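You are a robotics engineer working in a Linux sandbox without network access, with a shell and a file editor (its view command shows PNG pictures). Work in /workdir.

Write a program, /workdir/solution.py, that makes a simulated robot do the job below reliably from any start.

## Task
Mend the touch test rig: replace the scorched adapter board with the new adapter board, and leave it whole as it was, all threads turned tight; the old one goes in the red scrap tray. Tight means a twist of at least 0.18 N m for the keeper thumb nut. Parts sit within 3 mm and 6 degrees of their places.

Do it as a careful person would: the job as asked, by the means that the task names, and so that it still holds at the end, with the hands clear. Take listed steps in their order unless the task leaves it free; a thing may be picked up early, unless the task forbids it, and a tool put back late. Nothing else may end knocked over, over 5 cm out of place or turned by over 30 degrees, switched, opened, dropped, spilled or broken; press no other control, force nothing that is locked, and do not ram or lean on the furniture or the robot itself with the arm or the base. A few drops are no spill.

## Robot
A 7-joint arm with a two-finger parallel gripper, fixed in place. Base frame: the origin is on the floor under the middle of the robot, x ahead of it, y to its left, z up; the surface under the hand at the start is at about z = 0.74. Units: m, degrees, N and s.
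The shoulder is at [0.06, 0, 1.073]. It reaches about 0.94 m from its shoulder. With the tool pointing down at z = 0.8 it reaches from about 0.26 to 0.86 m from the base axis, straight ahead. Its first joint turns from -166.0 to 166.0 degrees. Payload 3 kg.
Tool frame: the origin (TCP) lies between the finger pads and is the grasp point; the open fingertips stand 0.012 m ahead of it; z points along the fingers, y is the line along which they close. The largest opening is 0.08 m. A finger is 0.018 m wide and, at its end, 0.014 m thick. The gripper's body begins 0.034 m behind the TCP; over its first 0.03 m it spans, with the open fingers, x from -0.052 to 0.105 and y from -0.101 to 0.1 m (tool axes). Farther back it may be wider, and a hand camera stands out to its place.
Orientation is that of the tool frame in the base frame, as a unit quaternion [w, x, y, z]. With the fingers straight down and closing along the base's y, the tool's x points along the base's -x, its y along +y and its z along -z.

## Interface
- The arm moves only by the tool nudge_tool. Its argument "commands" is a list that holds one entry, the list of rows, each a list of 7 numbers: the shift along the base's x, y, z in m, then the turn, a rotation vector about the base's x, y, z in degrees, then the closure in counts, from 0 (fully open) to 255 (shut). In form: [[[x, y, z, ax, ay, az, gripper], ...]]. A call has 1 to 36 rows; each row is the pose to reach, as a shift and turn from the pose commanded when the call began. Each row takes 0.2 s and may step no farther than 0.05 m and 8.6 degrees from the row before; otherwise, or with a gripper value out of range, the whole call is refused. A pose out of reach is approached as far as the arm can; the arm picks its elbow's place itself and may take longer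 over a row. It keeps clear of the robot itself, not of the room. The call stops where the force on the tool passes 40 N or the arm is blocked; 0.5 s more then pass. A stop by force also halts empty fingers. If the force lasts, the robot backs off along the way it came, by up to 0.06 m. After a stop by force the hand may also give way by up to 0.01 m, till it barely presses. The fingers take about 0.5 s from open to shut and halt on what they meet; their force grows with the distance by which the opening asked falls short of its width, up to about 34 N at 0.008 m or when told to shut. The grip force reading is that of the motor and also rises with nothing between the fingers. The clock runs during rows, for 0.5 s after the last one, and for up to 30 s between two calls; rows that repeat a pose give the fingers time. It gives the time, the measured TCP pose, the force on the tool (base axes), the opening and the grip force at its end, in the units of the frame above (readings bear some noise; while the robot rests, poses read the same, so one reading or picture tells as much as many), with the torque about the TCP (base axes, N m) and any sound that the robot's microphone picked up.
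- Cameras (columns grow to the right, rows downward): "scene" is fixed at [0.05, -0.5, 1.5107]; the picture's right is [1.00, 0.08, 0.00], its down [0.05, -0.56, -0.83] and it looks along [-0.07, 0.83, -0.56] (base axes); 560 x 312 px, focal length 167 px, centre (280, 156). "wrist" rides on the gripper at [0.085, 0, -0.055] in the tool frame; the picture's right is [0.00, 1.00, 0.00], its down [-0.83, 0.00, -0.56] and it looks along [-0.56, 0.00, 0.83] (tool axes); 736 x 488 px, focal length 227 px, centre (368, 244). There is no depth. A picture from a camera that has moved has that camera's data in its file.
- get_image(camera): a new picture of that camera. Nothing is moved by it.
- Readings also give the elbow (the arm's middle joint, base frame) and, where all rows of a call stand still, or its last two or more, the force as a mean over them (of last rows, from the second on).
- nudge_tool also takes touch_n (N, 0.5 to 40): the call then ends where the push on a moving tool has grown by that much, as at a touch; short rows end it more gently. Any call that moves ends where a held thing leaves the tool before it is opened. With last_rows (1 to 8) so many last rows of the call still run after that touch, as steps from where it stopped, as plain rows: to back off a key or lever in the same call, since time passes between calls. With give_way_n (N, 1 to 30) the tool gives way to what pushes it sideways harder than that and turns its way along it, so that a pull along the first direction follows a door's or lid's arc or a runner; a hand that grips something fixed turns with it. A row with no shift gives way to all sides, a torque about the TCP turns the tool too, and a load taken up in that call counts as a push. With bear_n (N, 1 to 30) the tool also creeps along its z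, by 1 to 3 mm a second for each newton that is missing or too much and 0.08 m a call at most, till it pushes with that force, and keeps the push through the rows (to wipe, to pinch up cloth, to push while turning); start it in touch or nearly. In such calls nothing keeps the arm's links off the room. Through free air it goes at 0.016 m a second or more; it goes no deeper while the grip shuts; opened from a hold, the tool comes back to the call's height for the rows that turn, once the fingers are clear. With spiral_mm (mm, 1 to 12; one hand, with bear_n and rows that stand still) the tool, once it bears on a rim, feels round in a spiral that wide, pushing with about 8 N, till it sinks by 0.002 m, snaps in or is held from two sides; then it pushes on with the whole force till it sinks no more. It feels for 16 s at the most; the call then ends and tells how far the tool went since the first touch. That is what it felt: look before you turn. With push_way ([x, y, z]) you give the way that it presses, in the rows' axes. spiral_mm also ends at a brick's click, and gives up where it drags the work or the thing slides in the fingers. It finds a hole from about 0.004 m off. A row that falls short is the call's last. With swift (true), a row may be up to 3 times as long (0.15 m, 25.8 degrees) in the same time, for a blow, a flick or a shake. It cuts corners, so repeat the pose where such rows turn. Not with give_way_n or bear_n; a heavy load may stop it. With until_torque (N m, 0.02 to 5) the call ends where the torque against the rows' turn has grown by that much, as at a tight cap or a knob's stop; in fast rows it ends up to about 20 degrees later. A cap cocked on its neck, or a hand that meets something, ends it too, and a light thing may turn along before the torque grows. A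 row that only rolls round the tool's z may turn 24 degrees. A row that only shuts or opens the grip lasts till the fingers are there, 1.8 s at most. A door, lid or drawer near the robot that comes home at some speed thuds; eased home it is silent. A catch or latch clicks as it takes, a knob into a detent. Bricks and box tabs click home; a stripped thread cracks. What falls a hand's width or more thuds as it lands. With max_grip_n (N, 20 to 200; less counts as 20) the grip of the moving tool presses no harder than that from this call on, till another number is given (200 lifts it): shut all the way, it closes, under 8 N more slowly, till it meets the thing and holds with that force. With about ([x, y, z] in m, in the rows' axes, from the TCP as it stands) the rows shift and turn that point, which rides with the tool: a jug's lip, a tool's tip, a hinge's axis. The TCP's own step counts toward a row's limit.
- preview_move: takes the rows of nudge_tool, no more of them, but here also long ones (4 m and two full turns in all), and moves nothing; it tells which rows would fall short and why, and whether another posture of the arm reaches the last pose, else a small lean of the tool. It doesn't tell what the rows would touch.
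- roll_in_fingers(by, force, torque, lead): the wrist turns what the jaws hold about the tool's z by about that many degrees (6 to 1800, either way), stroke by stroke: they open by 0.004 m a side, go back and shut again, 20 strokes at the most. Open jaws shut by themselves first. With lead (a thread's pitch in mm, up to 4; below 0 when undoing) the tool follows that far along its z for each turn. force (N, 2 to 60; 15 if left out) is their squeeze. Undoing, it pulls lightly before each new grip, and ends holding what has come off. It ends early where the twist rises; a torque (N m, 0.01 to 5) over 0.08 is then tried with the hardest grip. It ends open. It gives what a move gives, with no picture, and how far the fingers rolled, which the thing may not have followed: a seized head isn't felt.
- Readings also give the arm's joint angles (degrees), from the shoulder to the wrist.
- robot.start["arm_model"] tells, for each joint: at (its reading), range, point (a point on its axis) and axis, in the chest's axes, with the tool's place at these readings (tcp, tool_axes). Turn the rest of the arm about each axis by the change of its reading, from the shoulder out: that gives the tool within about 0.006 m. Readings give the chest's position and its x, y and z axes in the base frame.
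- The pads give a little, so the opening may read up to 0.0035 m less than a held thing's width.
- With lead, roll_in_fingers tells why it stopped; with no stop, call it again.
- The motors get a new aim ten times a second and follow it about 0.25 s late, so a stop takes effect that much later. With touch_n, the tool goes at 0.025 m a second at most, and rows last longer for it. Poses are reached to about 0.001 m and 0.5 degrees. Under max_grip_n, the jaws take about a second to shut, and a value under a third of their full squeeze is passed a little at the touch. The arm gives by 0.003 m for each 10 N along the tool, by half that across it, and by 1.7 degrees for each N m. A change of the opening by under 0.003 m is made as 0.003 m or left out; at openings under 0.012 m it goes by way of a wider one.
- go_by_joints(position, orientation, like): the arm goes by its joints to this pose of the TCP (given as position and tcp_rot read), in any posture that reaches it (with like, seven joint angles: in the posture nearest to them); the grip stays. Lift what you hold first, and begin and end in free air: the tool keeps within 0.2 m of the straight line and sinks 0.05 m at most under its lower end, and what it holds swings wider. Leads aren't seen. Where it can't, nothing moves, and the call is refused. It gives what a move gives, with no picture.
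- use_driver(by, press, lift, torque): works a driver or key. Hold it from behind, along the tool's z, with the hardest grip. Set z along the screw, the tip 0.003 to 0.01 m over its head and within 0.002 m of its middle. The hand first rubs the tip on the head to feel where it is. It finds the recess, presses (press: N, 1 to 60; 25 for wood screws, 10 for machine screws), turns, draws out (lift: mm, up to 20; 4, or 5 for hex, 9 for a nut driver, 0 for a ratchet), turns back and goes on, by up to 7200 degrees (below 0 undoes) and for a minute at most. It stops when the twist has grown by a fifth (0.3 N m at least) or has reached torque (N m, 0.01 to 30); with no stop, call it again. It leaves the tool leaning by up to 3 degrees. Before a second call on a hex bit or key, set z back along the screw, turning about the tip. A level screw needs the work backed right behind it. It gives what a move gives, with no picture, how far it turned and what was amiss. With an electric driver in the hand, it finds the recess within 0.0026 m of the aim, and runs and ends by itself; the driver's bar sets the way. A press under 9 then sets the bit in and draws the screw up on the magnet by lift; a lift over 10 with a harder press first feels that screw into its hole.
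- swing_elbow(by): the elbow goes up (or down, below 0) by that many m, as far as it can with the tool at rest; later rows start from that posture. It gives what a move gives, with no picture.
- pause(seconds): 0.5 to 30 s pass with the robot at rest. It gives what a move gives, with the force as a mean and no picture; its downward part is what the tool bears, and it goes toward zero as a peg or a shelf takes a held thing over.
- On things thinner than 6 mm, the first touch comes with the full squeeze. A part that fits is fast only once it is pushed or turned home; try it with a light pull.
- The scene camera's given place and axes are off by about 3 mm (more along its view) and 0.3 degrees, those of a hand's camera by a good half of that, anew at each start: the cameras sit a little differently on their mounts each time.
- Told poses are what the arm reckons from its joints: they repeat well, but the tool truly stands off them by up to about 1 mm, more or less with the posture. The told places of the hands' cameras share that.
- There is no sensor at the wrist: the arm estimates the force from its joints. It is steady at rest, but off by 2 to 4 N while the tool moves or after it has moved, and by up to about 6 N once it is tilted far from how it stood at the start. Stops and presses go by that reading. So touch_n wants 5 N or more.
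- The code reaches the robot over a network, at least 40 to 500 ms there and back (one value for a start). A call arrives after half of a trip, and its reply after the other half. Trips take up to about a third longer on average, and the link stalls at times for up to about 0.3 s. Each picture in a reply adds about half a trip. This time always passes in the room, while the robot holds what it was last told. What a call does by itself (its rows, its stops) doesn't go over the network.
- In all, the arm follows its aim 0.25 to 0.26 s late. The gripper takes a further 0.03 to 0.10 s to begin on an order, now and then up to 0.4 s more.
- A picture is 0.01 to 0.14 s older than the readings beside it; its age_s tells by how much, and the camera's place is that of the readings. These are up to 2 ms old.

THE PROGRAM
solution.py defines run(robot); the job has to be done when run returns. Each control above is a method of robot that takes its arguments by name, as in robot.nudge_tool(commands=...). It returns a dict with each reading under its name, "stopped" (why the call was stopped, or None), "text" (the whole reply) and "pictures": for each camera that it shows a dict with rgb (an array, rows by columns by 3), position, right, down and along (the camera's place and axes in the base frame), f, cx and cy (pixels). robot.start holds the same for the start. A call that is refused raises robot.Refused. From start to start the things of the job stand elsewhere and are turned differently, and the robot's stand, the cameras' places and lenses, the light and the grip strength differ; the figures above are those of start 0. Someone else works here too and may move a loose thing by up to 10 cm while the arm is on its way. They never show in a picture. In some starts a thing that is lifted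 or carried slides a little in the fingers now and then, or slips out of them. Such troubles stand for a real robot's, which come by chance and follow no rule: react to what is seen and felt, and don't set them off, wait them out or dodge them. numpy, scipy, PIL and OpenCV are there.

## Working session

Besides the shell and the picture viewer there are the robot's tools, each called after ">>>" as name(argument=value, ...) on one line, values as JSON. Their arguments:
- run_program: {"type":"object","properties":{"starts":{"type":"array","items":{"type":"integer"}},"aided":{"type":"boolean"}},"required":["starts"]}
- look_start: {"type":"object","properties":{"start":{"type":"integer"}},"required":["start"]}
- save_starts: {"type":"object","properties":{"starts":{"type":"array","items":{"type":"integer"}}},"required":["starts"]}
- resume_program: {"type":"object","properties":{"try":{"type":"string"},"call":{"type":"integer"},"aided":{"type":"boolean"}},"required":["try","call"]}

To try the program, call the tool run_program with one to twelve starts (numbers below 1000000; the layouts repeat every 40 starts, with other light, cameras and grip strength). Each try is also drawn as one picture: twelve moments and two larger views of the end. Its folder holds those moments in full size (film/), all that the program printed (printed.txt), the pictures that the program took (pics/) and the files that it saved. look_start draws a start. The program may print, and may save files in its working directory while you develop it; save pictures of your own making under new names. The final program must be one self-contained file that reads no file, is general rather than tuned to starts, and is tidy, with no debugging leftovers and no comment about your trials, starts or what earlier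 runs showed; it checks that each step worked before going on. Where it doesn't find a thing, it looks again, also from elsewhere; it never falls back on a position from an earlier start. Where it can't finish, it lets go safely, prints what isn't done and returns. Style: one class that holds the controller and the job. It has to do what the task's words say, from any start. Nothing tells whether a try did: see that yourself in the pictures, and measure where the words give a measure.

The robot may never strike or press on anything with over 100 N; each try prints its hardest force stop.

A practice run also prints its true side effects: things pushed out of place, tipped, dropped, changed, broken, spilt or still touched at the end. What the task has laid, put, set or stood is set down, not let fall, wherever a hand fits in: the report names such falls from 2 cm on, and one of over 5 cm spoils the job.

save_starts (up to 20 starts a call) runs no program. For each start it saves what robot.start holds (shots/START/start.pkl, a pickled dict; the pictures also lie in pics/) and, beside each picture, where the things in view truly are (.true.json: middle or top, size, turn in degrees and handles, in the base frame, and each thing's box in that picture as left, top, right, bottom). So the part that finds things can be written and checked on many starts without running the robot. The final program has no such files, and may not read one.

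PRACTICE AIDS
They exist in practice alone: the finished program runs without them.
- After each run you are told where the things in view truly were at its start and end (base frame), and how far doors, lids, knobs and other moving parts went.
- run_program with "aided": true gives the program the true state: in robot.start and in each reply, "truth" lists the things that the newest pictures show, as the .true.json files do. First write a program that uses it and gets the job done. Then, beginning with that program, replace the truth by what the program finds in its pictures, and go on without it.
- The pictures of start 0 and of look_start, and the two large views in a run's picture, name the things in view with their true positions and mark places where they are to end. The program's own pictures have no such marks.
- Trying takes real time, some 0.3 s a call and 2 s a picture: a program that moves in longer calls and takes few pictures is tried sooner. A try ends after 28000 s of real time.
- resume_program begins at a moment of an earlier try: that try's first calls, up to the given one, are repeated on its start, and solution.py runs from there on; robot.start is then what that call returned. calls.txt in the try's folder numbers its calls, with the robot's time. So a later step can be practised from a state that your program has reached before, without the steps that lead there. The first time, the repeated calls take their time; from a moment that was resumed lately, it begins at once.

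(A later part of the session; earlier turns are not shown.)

>>> run_program(starts=[230,231,232,233,234,235,236,237,238,239])

```text
start 230: the program ran to its end; ended at 647 s after 297 calls; force stops 0; side effects: none; picture: runs/034_start230/film.png
truly, at the start (base frame, m): new adapter board middle [0.082, 0.774, 0.753], turned -176.0 degrees; keeper bar middle [0.391, 0.619, 0.786], turned -45.0 degrees; keeper thumb nut middle [0.391, 0.619, 0.798], turned -45.0 degrees; clear guard middle [0.374, 0.636, 0.802], turned -45.0 degrees; scorched adapter board middle [0.36, 0.65, 0.785], turned -45.0 degrees; red scrap tray top [0.569, 0.427, 0.744], turned -45.0 degrees
truly, at the end (base frame, m): new adapter board middle [0.36, 0.65, 0.785], turned -45.0 degrees; keeper bar middle [0.39, 0.619, 0.786], turned -45.0 degrees; keeper thumb nut middle [0.391, 0.619, 0.798], turned 75.0 degrees; clear guard middle [0.374, 0.636, 0.802], turned -45.0 degrees; scorched adapter board middle [0.574, 0.423, 0.753], turned -46.0 degrees; red scrap tray top [0.569, 0.427, 0.744], turned -45.0 degrees; red scrap tray middle [0.569, 0.427, 0.752], turned -45.0 degrees; test rig leaflet middle [0.516, 0.87, 0.873], turned -45.0 degrees
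Trying again: the guard isn't where it was.
Trying again: the guard didn't snap in.
The rig is mended.

start 231: the program ran to its end; ended at 529 s after 291 calls; force stops 0; side effects: none; picture: runs/034_start231/film.png
truly, at the start (base frame, m): new adapter board middle [0.226, 0.795, 0.749], turned 107.0 degrees; keeper bar middle [0.426, 0.584, 0.786], turned -45.0 degrees; keeper thumb nut middle [0.427, 0.583, 0.798], turned -45.0 degrees; clear guard middle [0.41, 0.6, 0.802], turned -45.0 degrees; scorched adapter board middle [0.395, 0.614, 0.785], turned -45.0 degrees; red scrap tray top [0.604, 0.392, 0.744], turned -45.0 degrees
truly, at the end (base frame, m): new adapter board middle [0.396, 0.614, 0.785], turned -45.0 degrees; keeper bar middle [0.426, 0.583, 0.786], turned -45.0 degrees; keeper thumb nut middle [0.426, 0.583, 0.798], turned 69.0 degrees; clear guard middle [0.41, 0.6, 0.802], turned -45.0 degrees; scorched adapter board middle [0.61, 0.386, 0.753], turned -46.0 degrees; red scrap tray top [0.604, 0.392, 0.744], turned -45.0 degrees; red scrap tray middle [0.604, 0.392, 0.752], turned -45.0 degrees; test rig leaflet middle [0.569, 0.815, 0.873], turned -56.0 degrees
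Trying again: the new board slipped out of the fingers.
The rig is mended.

start 232: the program ran to its end; ended at 551 s after 301 calls; force stops 0; side effects: none; picture: runs/034_start232/film.png
truly, at the start (base frame, m): new adapter board middle [0.472, 0.548, 0.749], turned 169.0 degrees; keeper bar middle [0.614, 0.162, 0.786], turned -90.0 degrees; keeper thumb nut middle [0.614, 0.161, 0.798], turned -90.0 degrees; clear guard middle [0.614, 0.185, 0.802], turned -90.0 degrees; scorched adapter board middle [0.614, 0.205, 0.785], turned -90.0 degrees; red scrap tray top [0.604, -0.1, 0.744], turned -90.0 degrees
truly, at the end (base frame, m): new adapter board middle [0.614, 0.205, 0.785], turned -90.0 degrees; keeper bar middle [0.615, 0.161, 0.786], turned -90.0 degrees; keeper thumb nut middle [0.614, 0.161, 0.798], turned 24.0 degrees; clear guard middle [0.614, 0.185, 0.802], turned -90.0 degrees; scorched adapter board middle [0.604, -0.108, 0.753], turned -91.0 degrees; red scrap tray top [0.604, -0.1, 0.744], turned -90.0 degrees; test rig leaflet middle [0.828, 0.143, 0.873], turned -105.0 degrees; red scrap tray middle [0.604, -0.1, 0.752], turned -90.0 degrees
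Trying again: the keeper bar slipped out of the fingers.
Trying again: the new board has to be taken anew.
The rig is mended.

start 233: the program ran to its end; ended at 623 s after 292 calls; force stops 0; side effects: none; picture: runs/034_start233/film.png
truly, at the start (base frame, m): new adapter board middle [0.223, 0.803, 0.749], turned -119.0 degrees; keeper bar middle [0.532, 0.548, 0.786], turned -45.0 degrees; keeper thumb nut middle [0.533, 0.548, 0.798], turned -45.0 degrees; clear guard middle [0.516, 0.565, 0.802], turned -45.0 degrees; scorched adapter board middle [0.501, 0.579, 0.785], turned -45.0 degrees; red scrap tray top [0.71, 0.356, 0.744], turned -45.0 degrees; red scrap tray middle [0.71, 0.356, 0.752], turned -45.0 degrees
truly, at the end (base frame, m): new adapter board middle [0.502, 0.579, 0.785], turned -45.0 degrees; keeper bar middle [0.533, 0.548, 0.786], turned -45.0 degrees; keeper thumb nut middle [0.533, 0.548, 0.798], turned 57.0 degrees; clear guard middle [0.516, 0.565, 0.802], turned -45.0 degrees; scorched adapter board middle [0.715, 0.351, 0.753], turned -46.0 degrees; red scrap tray top [0.71, 0.356, 0.744], turned -45.0 degrees; red scrap tray middle [0.71, 0.356, 0.752], turned -45.0 degrees
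Trying again: the new board has to be taken anew.
The rig is mended.

start 234: the program ran to its end; ended at 494 s after 263 calls; force stops 0; side effects: none; picture: runs/034_start234/film.png
truly, at the start (base frame, m): new adapter board middle [0.59, 0.45, 0.751], turned -15.0 degrees; keeper bar middle [0.664, 0.062, 0.786], turned -90.0 degrees; keeper thumb nut middle [0.664, 0.061, 0.798], turned -90.0 degrees; clear guard middle [0.664, 0.085, 0.802], turned -90.0 degrees; scorched adapter board middle [0.664, 0.105, 0.785], turned -90.0 degrees; red scrap tray top [0.654, -0.2, 0.744], turned -90.0 degrees
truly, at the end (base frame, m): new adapter board middle [0.664, 0.105, 0.785], turned -90.0 degrees; keeper bar middle [0.664, 0.062, 0.786], turned -90.0 degrees; keeper thumb nut middle [0.664, 0.061, 0.798], turned 21.0 degrees; clear guard middle [0.664, 0.085, 0.802], turned -90.0 degrees; scorched adapter board middle [0.655, -0.208, 0.753], turned -91.0 degrees; red scrap tray top [0.654, -0.2, 0.744], turned -90.0 degrees; test rig leaflet middle [0.903, 0.158, 0.873], turned -90.0 degrees; red scrap tray middle [0.654, -0.2, 0.752], turned -90.0 degrees
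The rig is mended.

start 235: the program ran to its end; ended at 576 s after 279 calls; force stops 0; side effects: none; picture: runs/034_start235/film.png
truly, at the start (base frame, m): new adapter board middle [0.829, -0.094, 0.749], turned 80.0 degrees; keeper bar middle [0.549, -0.39, 0.786], turned -135.0 degrees; keeper thumb nut middle [0.548, -0.391, 0.798], turned -135.0 degrees; clear guard middle [0.565, -0.374, 0.802], turned -135.0 degrees; scorched adapter board middle [0.579, -0.36, 0.785], turned -135.0 degrees; red scrap tray top [0.357, -0.568, 0.744], turned -135.0 degrees; red scrap tray middle [0.357, -0.568, 0.752], turned -135.0 degrees; test rig leaflet middle [0.777, -0.493, 0.873], turned -142.0 degrees
truly, at the end (base frame, m): new adapter board middle [0.579, -0.36, 0.785], turned -135.0 degrees; keeper bar middle [0.548, -0.391, 0.786], turned -135.0 degrees; keeper thumb nut middle [0.548, -0.391, 0.798], turned -44.0 degrees; clear guard middle [0.565, -0.374, 0.802], turned -135.0 degrees; scorched adapter board middle [0.349, -0.575, 0.753], turned -136.0 degrees; red scrap tray top [0.357, -0.568, 0.744], turned -135.0 degrees; test rig leaflet middle [0.777, -0.493, 0.873], turned -142.0 degrees; red scrap tray middle [0.357, -0.568, 0.752], turned -135.0 degrees
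The rig is mended.

start 236: the program ran to its end; ended at 530 s after 284 calls; force stops 0; side effects: none; picture: runs/034_start236/film.png
truly, at the start (base frame, m): new adapter board middle [0.324, 0.698, 0.761], turned 75.0 degrees; keeper bar middle [0.568, 0.513, 0.786], turned -45.0 degrees; keeper thumb nut middle [0.568, 0.513, 0.798], turned -45.0 degrees; clear guard middle [0.551, 0.53, 0.802], turned -45.0 degrees; scorched adapter board middle [0.537, 0.544, 0.785], turned -45.0 degrees; red scrap tray top [0.745, 0.321, 0.744], turned -45.0 degrees
truly, at the end (base frame, m): new adapter board middle [0.537, 0.544, 0.785], turned -45.0 degrees; keeper bar middle [0.568, 0.513, 0.786], turned -45.0 degrees; keeper thumb nut middle [0.568, 0.513, 0.798], turned 55.0 degrees; clear guard middle [0.551, 0.53, 0.802], turned -45.0 degrees; scorched adapter board middle [0.75, 0.316, 0.753], turned -46.0 degrees; red scrap tray top [0.745, 0.321, 0.744], turned -45.0 degrees; red scrap tray middle [0.745, 0.321, 0.752], turned -45.0 degrees; test rig leaflet middle [0.608, 0.769, 0.873], turned -45.0 degrees
Trying again: the new board has to be taken anew.
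The rig is mended.

start 237: the program ran to its end; ended at 487 s after 285 calls; force stops 0; side effects: none; picture: runs/034_start237/film.png
truly, at the start (base frame, m): new adapter board middle [0.182, 0.668, 0.749], turned 111.0 degrees; keeper bar middle [0.532, 0.478, 0.786], turned -45.0 degrees; keeper thumb nut middle [0.533, 0.477, 0.798], turned -45.0 degrees; clear guard middle [0.516, 0.494, 0.802], turned -45.0 degrees; scorched adapter board middle [0.501, 0.508, 0.785], turned -45.0 degrees; red scrap tray top [0.71, 0.286, 0.744], turned -45.0 degrees
truly, at the end (base frame, m): new adapter board middle [0.502, 0.508, 0.785], turned -45.0 degrees; keeper bar middle [0.532, 0.478, 0.786], turned -45.0 degrees; keeper thumb nut middle [0.533, 0.477, 0.798], turned 52.0 degrees; clear guard middle [0.516, 0.494, 0.802], turned -45.0 degrees; scorched adapter board middle [0.718, 0.279, 0.753], turned -46.0 degrees; red scrap tray top [0.71, 0.286, 0.744], turned -45.0 degrees; red scrap tray middle [0.71, 0.286, 0.752], turned -45.0 degrees; test rig leaflet middle [0.695, 0.634, 0.873], turned -53.0 degrees
The rig is mended.

start 238: the program ran to its end; ended at 564 s after 285 calls; force stops 0; side effects: none; picture: runs/034_start238/film.png
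truly, at the start (base frame, m): new adapter board middle [0.558, 0.315, 0.749], turned -147.0 degrees; keeper bar middle [0.664, 0.062, 0.786], turned -90.0 degrees; keeper thumb nut middle [0.664, 0.061, 0.798], turned -90.0 degrees; clear guard middle [0.664, 0.085, 0.802], turned -90.0 degrees; scorched adapter board middle [0.664, 0.105, 0.785], turned -90.0 degrees; red scrap tray top [0.654, -0.2, 0.744], turned -90.0 degrees; red scrap tray middle [0.654, -0.2, 0.752], turned -90.0 degrees
truly, at the end (base frame, m): new adapter board middle [0.664, 0.105, 0.785], turned -90.0 degrees; keeper bar middle [0.664, 0.062, 0.786], turned -90.0 degrees; keeper thumb nut middle [0.664, 0.061, 0.798], turned 14.0 degrees; clear guard middle [0.664, 0.085, 0.802], turned -90.0 degrees; scorched adapter board middle [0.653, -0.206, 0.753], turned -91.0 degrees; red scrap tray top [0.654, -0.2, 0.744], turned -90.0 degrees; red scrap tray middle [0.654, -0.2, 0.752], turned -90.0 degrees; test rig leaflet middle [0.915, 0.195, 0.873], turned -92.0 degrees
Trying again: the new board has to be taken anew.
The rig is mended.

start 239: the program ran to its end; ended at 599 s after 282 calls; force stops 0; side effects: none; picture: runs/034_start239/film.png
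truly, at the start (base frame, m): new adapter board middle [0.702, 0.333, 0.749], turned 153.0 degrees; keeper bar middle [0.664, 0.062, 0.786], turned -90.0 degrees; keeper thumb nut middle [0.664, 0.061, 0.798], turned -90.0 degrees; clear guard middle [0.664, 0.085, 0.802], turned -90.0 degrees; scorched adapter board middle [0.664, 0.105, 0.785], turned -90.0 degrees; red scrap tray top [0.654, -0.2, 0.744], turned -90.0 degrees
truly, at the end (base frame, m): new adapter board middle [0.664, 0.105, 0.785], turned -90.0 degrees; keeper bar middle [0.664, 0.062, 0.786], turned -91.0 degrees; keeper thumb nut middle [0.664, 0.061, 0.798], turned 12.0 degrees; clear guard middle [0.664, 0.085, 0.802], turned -90.0 degrees; scorched adapter board middle [0.654, -0.208, 0.753], turned -92.0 degrees; red scrap tray top [0.654, -0.2, 0.744], turned -90.0 degrees; test rig leaflet middle [0.925, 0.058, 0.873], turned -86.0 degrees; red scrap tray middle [0.654, -0.2, 0.752], turned -90.0 degrees
Trying again: the new board has to be taken anew.
The rig is mended.
```

>>> run_program(starts=[240,241,242,243,244,245,246,247,248,249])

```text
start 240: the program ran to its end; ended at 497 s after 268 calls; force stops 0; side effects: none; picture: runs/035_start240/film.png
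truly, at the start (base frame, m): new adapter board middle [0.606, 0.488, 0.749], turned -41.0 degrees; keeper bar middle [0.664, 0.062, 0.786], turned -90.0 degrees; keeper thumb nut middle [0.664, 0.061, 0.798], turned -90.0 degrees; clear guard middle [0.664, 0.085, 0.802], turned -90.0 degrees; scorched adapter board middle [0.664, 0.105, 0.785], turned -90.0 degrees; red scrap tray top [0.654, -0.2, 0.744], turned -90.0 degrees; red scrap tray middle [0.654, -0.2, 0.752], turned -90.0 degrees
truly, at the end (base frame, m): new adapter board middle [0.664, 0.105, 0.785], turned -90.0 degrees; keeper bar middle [0.664, 0.061, 0.786], turned -90.0 degrees; keeper thumb nut middle [0.664, 0.061, 0.798], turned 16.0 degrees; clear guard middle [0.664, 0.085, 0.802], turned -90.0 degrees; scorched adapter board middle [0.653, -0.208, 0.753], turned -91.0 degrees; red scrap tray top [0.654, -0.2, 0.744], turned -90.0 degrees; test rig leaflet middle [0.912, 0.165, 0.873], turned -107.0 degrees; red scrap tray middle [0.654, -0.2, 0.752], turned -90.0 degrees
The rig is mended.

start 241: the program ran to its end; ended at 473 s after 274 calls; force stops 0; side effects: none; picture: runs/035_start241/film.png
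truly, at the start (base frame, m): new adapter board middle [0.217, 0.839, 0.749], turned 69.0 degrees; keeper bar middle [0.461, 0.548, 0.786], turned -45.0 degrees; keeper thumb nut middle [0.462, 0.548, 0.798], turned -45.0 degrees; clear guard middle [0.445, 0.565, 0.802], turned -45.0 degrees; scorched adapter board middle [0.431, 0.579, 0.785], turned -45.0 degrees; red scrap tray top [0.639, 0.356, 0.744], turned -45.0 degrees; red scrap tray middle [0.639, 0.356, 0.752], turned -45.0 degrees
truly, at the end (base frame, m): new adapter board middle [0.431, 0.579, 0.785], turned -45.0 degrees; keeper bar middle [0.462, 0.548, 0.786], turned -45.0 degrees; keeper thumb nut middle [0.462, 0.548, 0.798], turned 68.0 degrees; clear guard middle [0.445, 0.565, 0.802], turned -45.0 degrees; scorched adapter board middle [0.643, 0.353, 0.753], turned -46.0 degrees; red scrap tray top [0.639, 0.356, 0.744], turned -45.0 degrees; red scrap tray middle [0.639, 0.356, 0.752], turned -45.0 degrees; test rig leaflet middle [0.578, 0.735, 0.873], turned -57.0 degrees
Trying again: the new board has to be taken anew.
The rig is mended.

start 242: the program ran to its end; ended at 554 s after 290 calls; force stops 0; side effects: none; picture: runs/035_start242/film.png
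truly, at the start (base frame, m): new adapter board middle [0.549, 0.245, 0.749], turned -44.0 degrees; keeper bar middle [0.664, -0.038, 0.786], turned -90.0 degrees; keeper thumb nut middle [0.664, -0.039, 0.798], turned -90.0 degrees; clear guard middle [0.664, -0.015, 0.802], turned -90.0 degrees; scorched adapter board middle [0.664, 0.005, 0.785], turned -90.0 degrees; red scrap tray top [0.654, -0.3, 0.744], turned -90.0 degrees
truly, at the end (base frame, m): new adapter board middle [0.664, 0.005, 0.785], turned -90.0 degrees; keeper bar middle [0.664, -0.038, 0.786], turned -90.0 degrees; keeper thumb nut middle [0.664, -0.039, 0.798], turned 9.0 degrees; clear guard middle [0.664, -0.015, 0.802], turned -90.0 degrees; scorched adapter board middle [0.655, -0.309, 0.753], turned -91.0 degrees; red scrap tray top [0.654, -0.3, 0.744], turned -90.0 degrees; test rig leaflet middle [0.913, 0.055, 0.873], turned -99.0 degrees; red scrap tray middle [0.654, -0.3, 0.752], turned -90.0 degrees
Trying again: the keeper bar slipped out of the fingers.
Trying again: the guard slipped out of the fingers.
The rig is mended.

start 243: the program ran to its end; ended at 541 s after 269 calls; force stops 0; side effects: none; picture: runs/035_start243/film.png
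truly, at the start (base frame, m): new adapter board middle [0.244, 0.698, 0.749], turned -65.0 degrees; keeper bar middle [0.461, 0.548, 0.786], turned -45.0 degrees; clear guard middle [0.445, 0.565, 0.802], turned -45.0 degrees; scorched adapter board middle [0.431, 0.579, 0.785], turned -45.0 degrees; red scrap tray top [0.639, 0.356, 0.744], turned -45.0 degrees
truly, at the end (base frame, m): new adapter board middle [0.431, 0.579, 0.785], turned -45.0 degrees; keeper bar middle [0.462, 0.548, 0.786], turned -45.0 degrees; keeper thumb nut middle [0.462, 0.548, 0.798], turned 61.0 degrees; clear guard middle [0.445, 0.565, 0.802], turned -45.0 degrees; scorched adapter board middle [0.644, 0.352, 0.753], turned -46.0 degrees; red scrap tray top [0.639, 0.356, 0.744], turned -45.0 degrees; red scrap tray middle [0.639, 0.356, 0.752], turned -45.0 degrees; test rig leaflet middle [0.665, 0.715, 0.873], turned -38.0 degrees
The rig is mended.

start 244: the program ran to its end; ended at 484 s after 284 calls; force stops 0; side effects: none; picture: runs/035_start244/film.png
truly, at the start (base frame, m): new adapter board middle [0.248, 0.824, 0.749], turned -97.0 degrees; keeper bar middle [0.532, 0.548, 0.786], turned -45.0 degrees; keeper thumb nut middle [0.533, 0.548, 0.798], turned -45.0 degrees; clear guard middle [0.516, 0.565, 0.802], turned -45.0 degrees; scorched adapter board middle [0.501, 0.579, 0.785], turned -45.0 degrees; red scrap tray top [0.71, 0.356, 0.744], turned -45.0 degrees
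truly, at the end (base frame, m): new adapter board middle [0.502, 0.579, 0.785], turned -45.0 degrees; keeper bar middle [0.533, 0.548, 0.786], turned -45.0 degrees; keeper thumb nut middle [0.533, 0.548, 0.798], turned 63.0 degrees; clear guard middle [0.516, 0.565, 0.802], turned -45.0 degrees; scorched adapter board middle [0.716, 0.351, 0.753], turned -46.0 degrees; red scrap tray top [0.71, 0.356, 0.744], turned -45.0 degrees; red scrap tray middle [0.71, 0.356, 0.752], turned -45.0 degrees; test rig leaflet middle [0.623, 0.784, 0.873], turned -31.0 degrees
Trying again: the new board has to be taken anew.
The rig is mended.

start 245: the program ran to its end; ended at 609 s after 304 calls; force stops 0; side effects: none; picture: runs/035_start245/film.png
truly, at the start (base frame, m): new adapter board middle [0.263, 0.727, 0.751], turned -134.0 degrees; keeper bar middle [0.497, 0.513, 0.786], turned -45.0 degrees; keeper thumb nut middle [0.497, 0.513, 0.798], turned -45.0 degrees; clear guard middle [0.48, 0.53, 0.802], turned -45.0 degrees; scorched adapter board middle [0.466, 0.544, 0.785], turned -45.0 degrees; red scrap tray top [0.675, 0.321, 0.744], turned -45.0 degrees
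truly, at the end (base frame, m): new adapter board middle [0.466, 0.544, 0.785], turned -45.0 degrees; keeper bar middle [0.498, 0.513, 0.786], turned -46.0 degrees; keeper thumb nut middle [0.497, 0.513, 0.798], turned 63.0 degrees; clear guard middle [0.48, 0.53, 0.802], turned -45.0 degrees; scorched adapter board middle [0.679, 0.315, 0.753], turned -46.0 degrees; red scrap tray top [0.675, 0.321, 0.744], turned -45.0 degrees; red scrap tray middle [0.675, 0.321, 0.752], turned -45.0 degrees; test rig leaflet middle [0.639, 0.695, 0.873], turned -39.0 degrees
Trying again: the guard slipped out of the fingers.
Trying again: the new board has to be taken anew.
The rig is mended.

start 246: the program ran to its end; ended at 511 s after 287 calls; force stops 0; side effects: none; picture: runs/035_start246/film.png
truly, at the start (base frame, m): new adapter board middle [0.623, 0.536, 0.755], turned -79.0 degrees; keeper bar middle [0.664, 0.162, 0.786], turned -90.0 degrees; keeper thumb nut middle [0.664, 0.161, 0.798], turned -90.0 degrees; clear guard middle [0.664, 0.185, 0.802], turned -90.0 degrees; scorched adapter board middle [0.664, 0.205, 0.785], turned -90.0 degrees; red scrap tray top [0.654, -0.1, 0.744], turned -90.0 degrees
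truly, at the end (base frame, m): new adapter board middle [0.664, 0.205, 0.785], turned -90.0 degrees; keeper bar middle [0.664, 0.161, 0.786], turned -90.0 degrees; keeper thumb nut middle [0.664, 0.161, 0.798], turned 28.0 degrees; clear guard middle [0.664, 0.185, 0.802], turned -90.0 degrees; scorched adapter board middle [0.653, -0.106, 0.753], turned -91.0 degrees; red scrap tray top [0.654, -0.1, 0.744], turned -90.0 degrees; red scrap tray middle [0.654, -0.1, 0.752], turned -90.0 degrees; test rig leaflet middle [0.908, 0.211, 0.873], turned -103.0 degrees
Trying again: the new board has to be taken anew.
The rig is mended.

start 247: the program ran to its end; ended at 512 s after 306 calls; force stops 0; side effects: none; picture: runs/035_start247/film.png
truly, at the start (base frame, m): new adapter board middle [0.211, 0.699, 0.749], turned 23.0 degrees; keeper bar middle [0.462, 0.619, 0.786], turned -45.0 degrees; keeper thumb nut middle [0.462, 0.619, 0.798], turned -45.0 degrees; clear guard middle [0.445, 0.636, 0.802], turned -45.0 degrees; scorched adapter board middle [0.431, 0.65, 0.785], turned -45.0 degrees; red scrap tray top [0.639, 0.427, 0.744], turned -45.0 degrees; red scrap tray middle [0.639, 0.427, 0.752], turned -45.0 degrees
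truly, at the end (base frame, m): new adapter board middle [0.431, 0.649, 0.785], turned -45.0 degrees; keeper bar middle [0.462, 0.619, 0.786], turned -45.0 degrees; keeper thumb nut middle [0.462, 0.619, 0.798], turned 65.0 degrees; clear guard middle [0.445, 0.636, 0.802], turned -45.0 degrees; scorched adapter board middle [0.643, 0.422, 0.753], turned -46.0 degrees; red scrap tray top [0.639, 0.427, 0.744], turned -45.0 degrees; red scrap tray middle [0.639, 0.427, 0.752], turned -45.0 degrees
Trying again: the guard slipped out of the fingers.
The rig is mended.

start 248: the program ran to its end; ended at 618 s after 309 calls; force stops 0; side effects: none; picture: runs/035_start248/film.png
truly, at the start (base frame, m): new adapter board middle [0.188, 0.8, 0.749], turned -80.0 degrees; keeper bar middle [0.532, 0.548, 0.786], turned -45.0 degrees; keeper thumb nut middle [0.532, 0.548, 0.798], turned -45.0 degrees; clear guard middle [0.515, 0.565, 0.802], turned -45.0 degrees; scorched adapter board middle [0.501, 0.579, 0.785], turned -45.0 degrees; red scrap tray top [0.71, 0.356, 0.744], turned -45.0 degrees; red scrap tray middle [0.71, 0.356, 0.752], turned -45.0 degrees
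truly, at the end (base frame, m): new adapter board middle [0.502, 0.579, 0.785], turned -45.0 degrees; keeper bar middle [0.531, 0.548, 0.786], turned -45.0 degrees; keeper thumb nut middle [0.532, 0.548, 0.798], turned 59.0 degrees; clear guard middle [0.515, 0.565, 0.802], turned -45.0 degrees; scorched adapter board middle [0.718, 0.351, 0.753], turned -45.0 degrees; red scrap tray top [0.71, 0.356, 0.744], turned -45.0 degrees; red scrap tray middle [0.71, 0.356, 0.752], turned -45.0 degrees; test rig leaflet middle [0.603, 0.81, 0.873], turned -40.0 degrees
Trying again: the guard slipped out of the fingers.
Trying again: the new board has to be taken anew.
The rig is mended.

start 249: the program ran to its end; ended at 475 s after 267 calls; force stops 0; side effects: none; picture: runs/035_start249/film.png
truly, at the start (base frame, m): new adapter board middle [0.342, 0.696, 0.749], turned 63.0 degrees; keeper bar middle [0.603, 0.407, 0.786], turned -45.0 degrees; keeper thumb nut middle [0.603, 0.406, 0.798], turned -45.0 degrees; clear guard middle [0.586, 0.423, 0.802], turned -45.0 degrees; scorched adapter board middle [0.572, 0.438, 0.785], turned -45.0 degrees; red scrap tray top [0.781, 0.215, 0.744], turned -45.0 degrees
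truly, at the end (base frame, m): new adapter board middle [0.572, 0.438, 0.785], turned -45.0 degrees; keeper bar middle [0.603, 0.407, 0.786], turned -45.0 degrees; keeper thumb nut middle [0.603, 0.406, 0.798], turned 44.0 degrees; clear guard middle [0.586, 0.423, 0.802], turned -45.0 degrees; scorched adapter board middle [0.788, 0.211, 0.753], turned -46.0 degrees; red scrap tray top [0.781, 0.215, 0.744], turned -45.0 degrees; red scrap tray middle [0.781, 0.215, 0.752], turned -45.0 degrees; test rig leaflet middle [0.738, 0.673, 0.873], turned -49.0 degrees
The rig is mended.
```

```bash
cd /workdir && cmp clean.py solution.py && cmp solution.py runs/035_start249/solution.py && cmp solution.py runs/032_start210/solution.py && echo "final file is the one that was tried"; cat runs/03[2345]_*/printed.txt | sort | uniq -c | sort -rn; grep -l slipped runs/03[2345]_*/printed.txt | wc -l
```

```text
final file is the one that was tried
     40 The rig is mended.
     16 Trying again: the new board has to be taken anew.
      5 Trying again: the guard slipped out of the fingers.
      4 Trying again: the keeper bar slipped out of the fingers.
      3 Trying again: the keeper bar has to be taken anew.
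      2 Trying again: the keeper bar isn't where it was.
      1 Trying again: the new board slipped out of the fingers.
      1 Trying again: the new board had to be drawn nearer first.
      1 Trying again: the guard isn't where it was.
      1 Trying again: the guard didn't snap in.
      1 Trying again: the fingers missed the new board.
9
```

View /workdir/runs/035_start242/film.png

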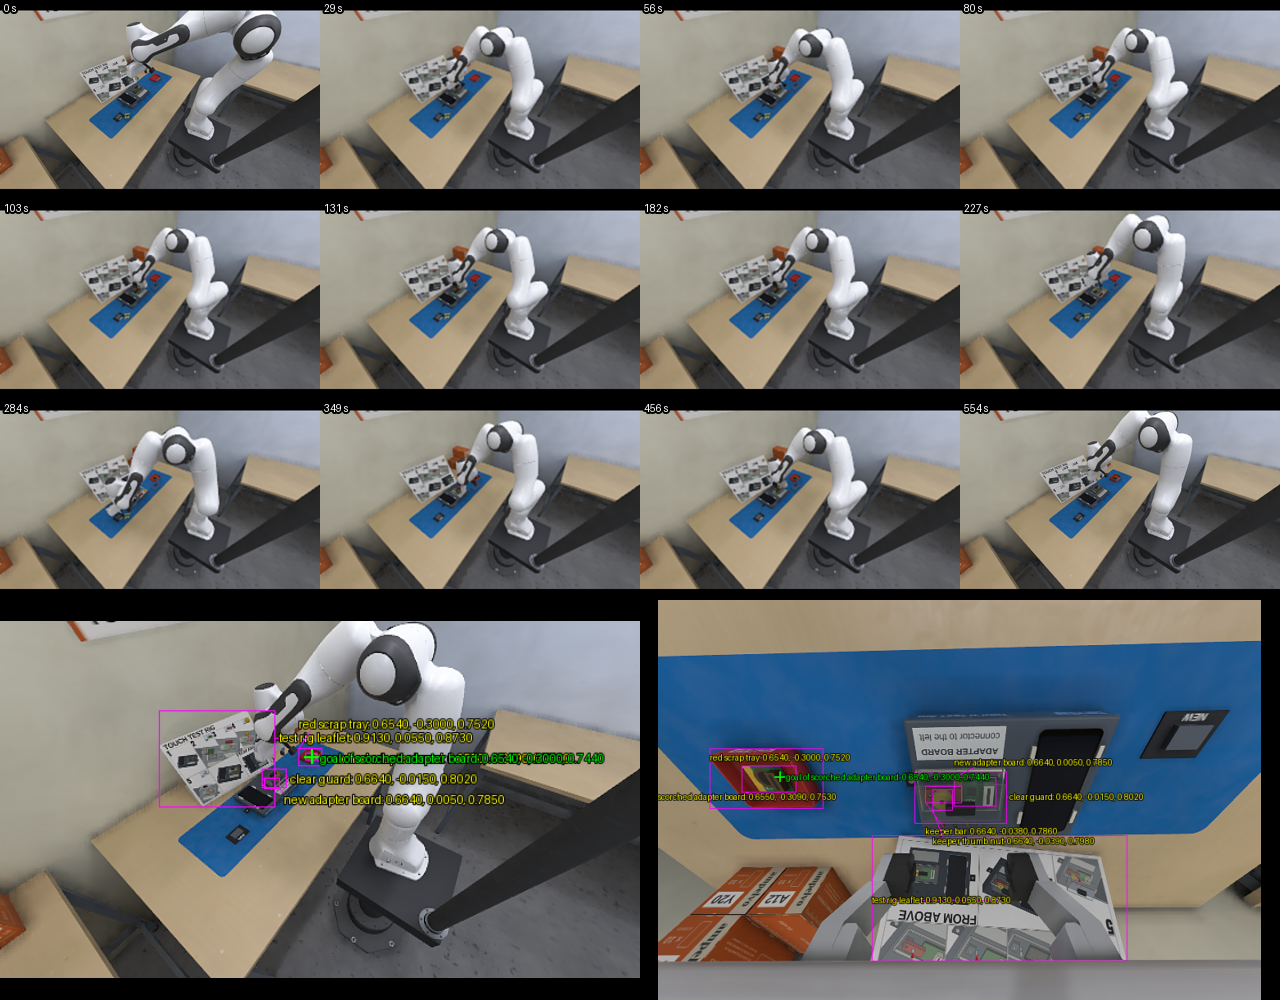

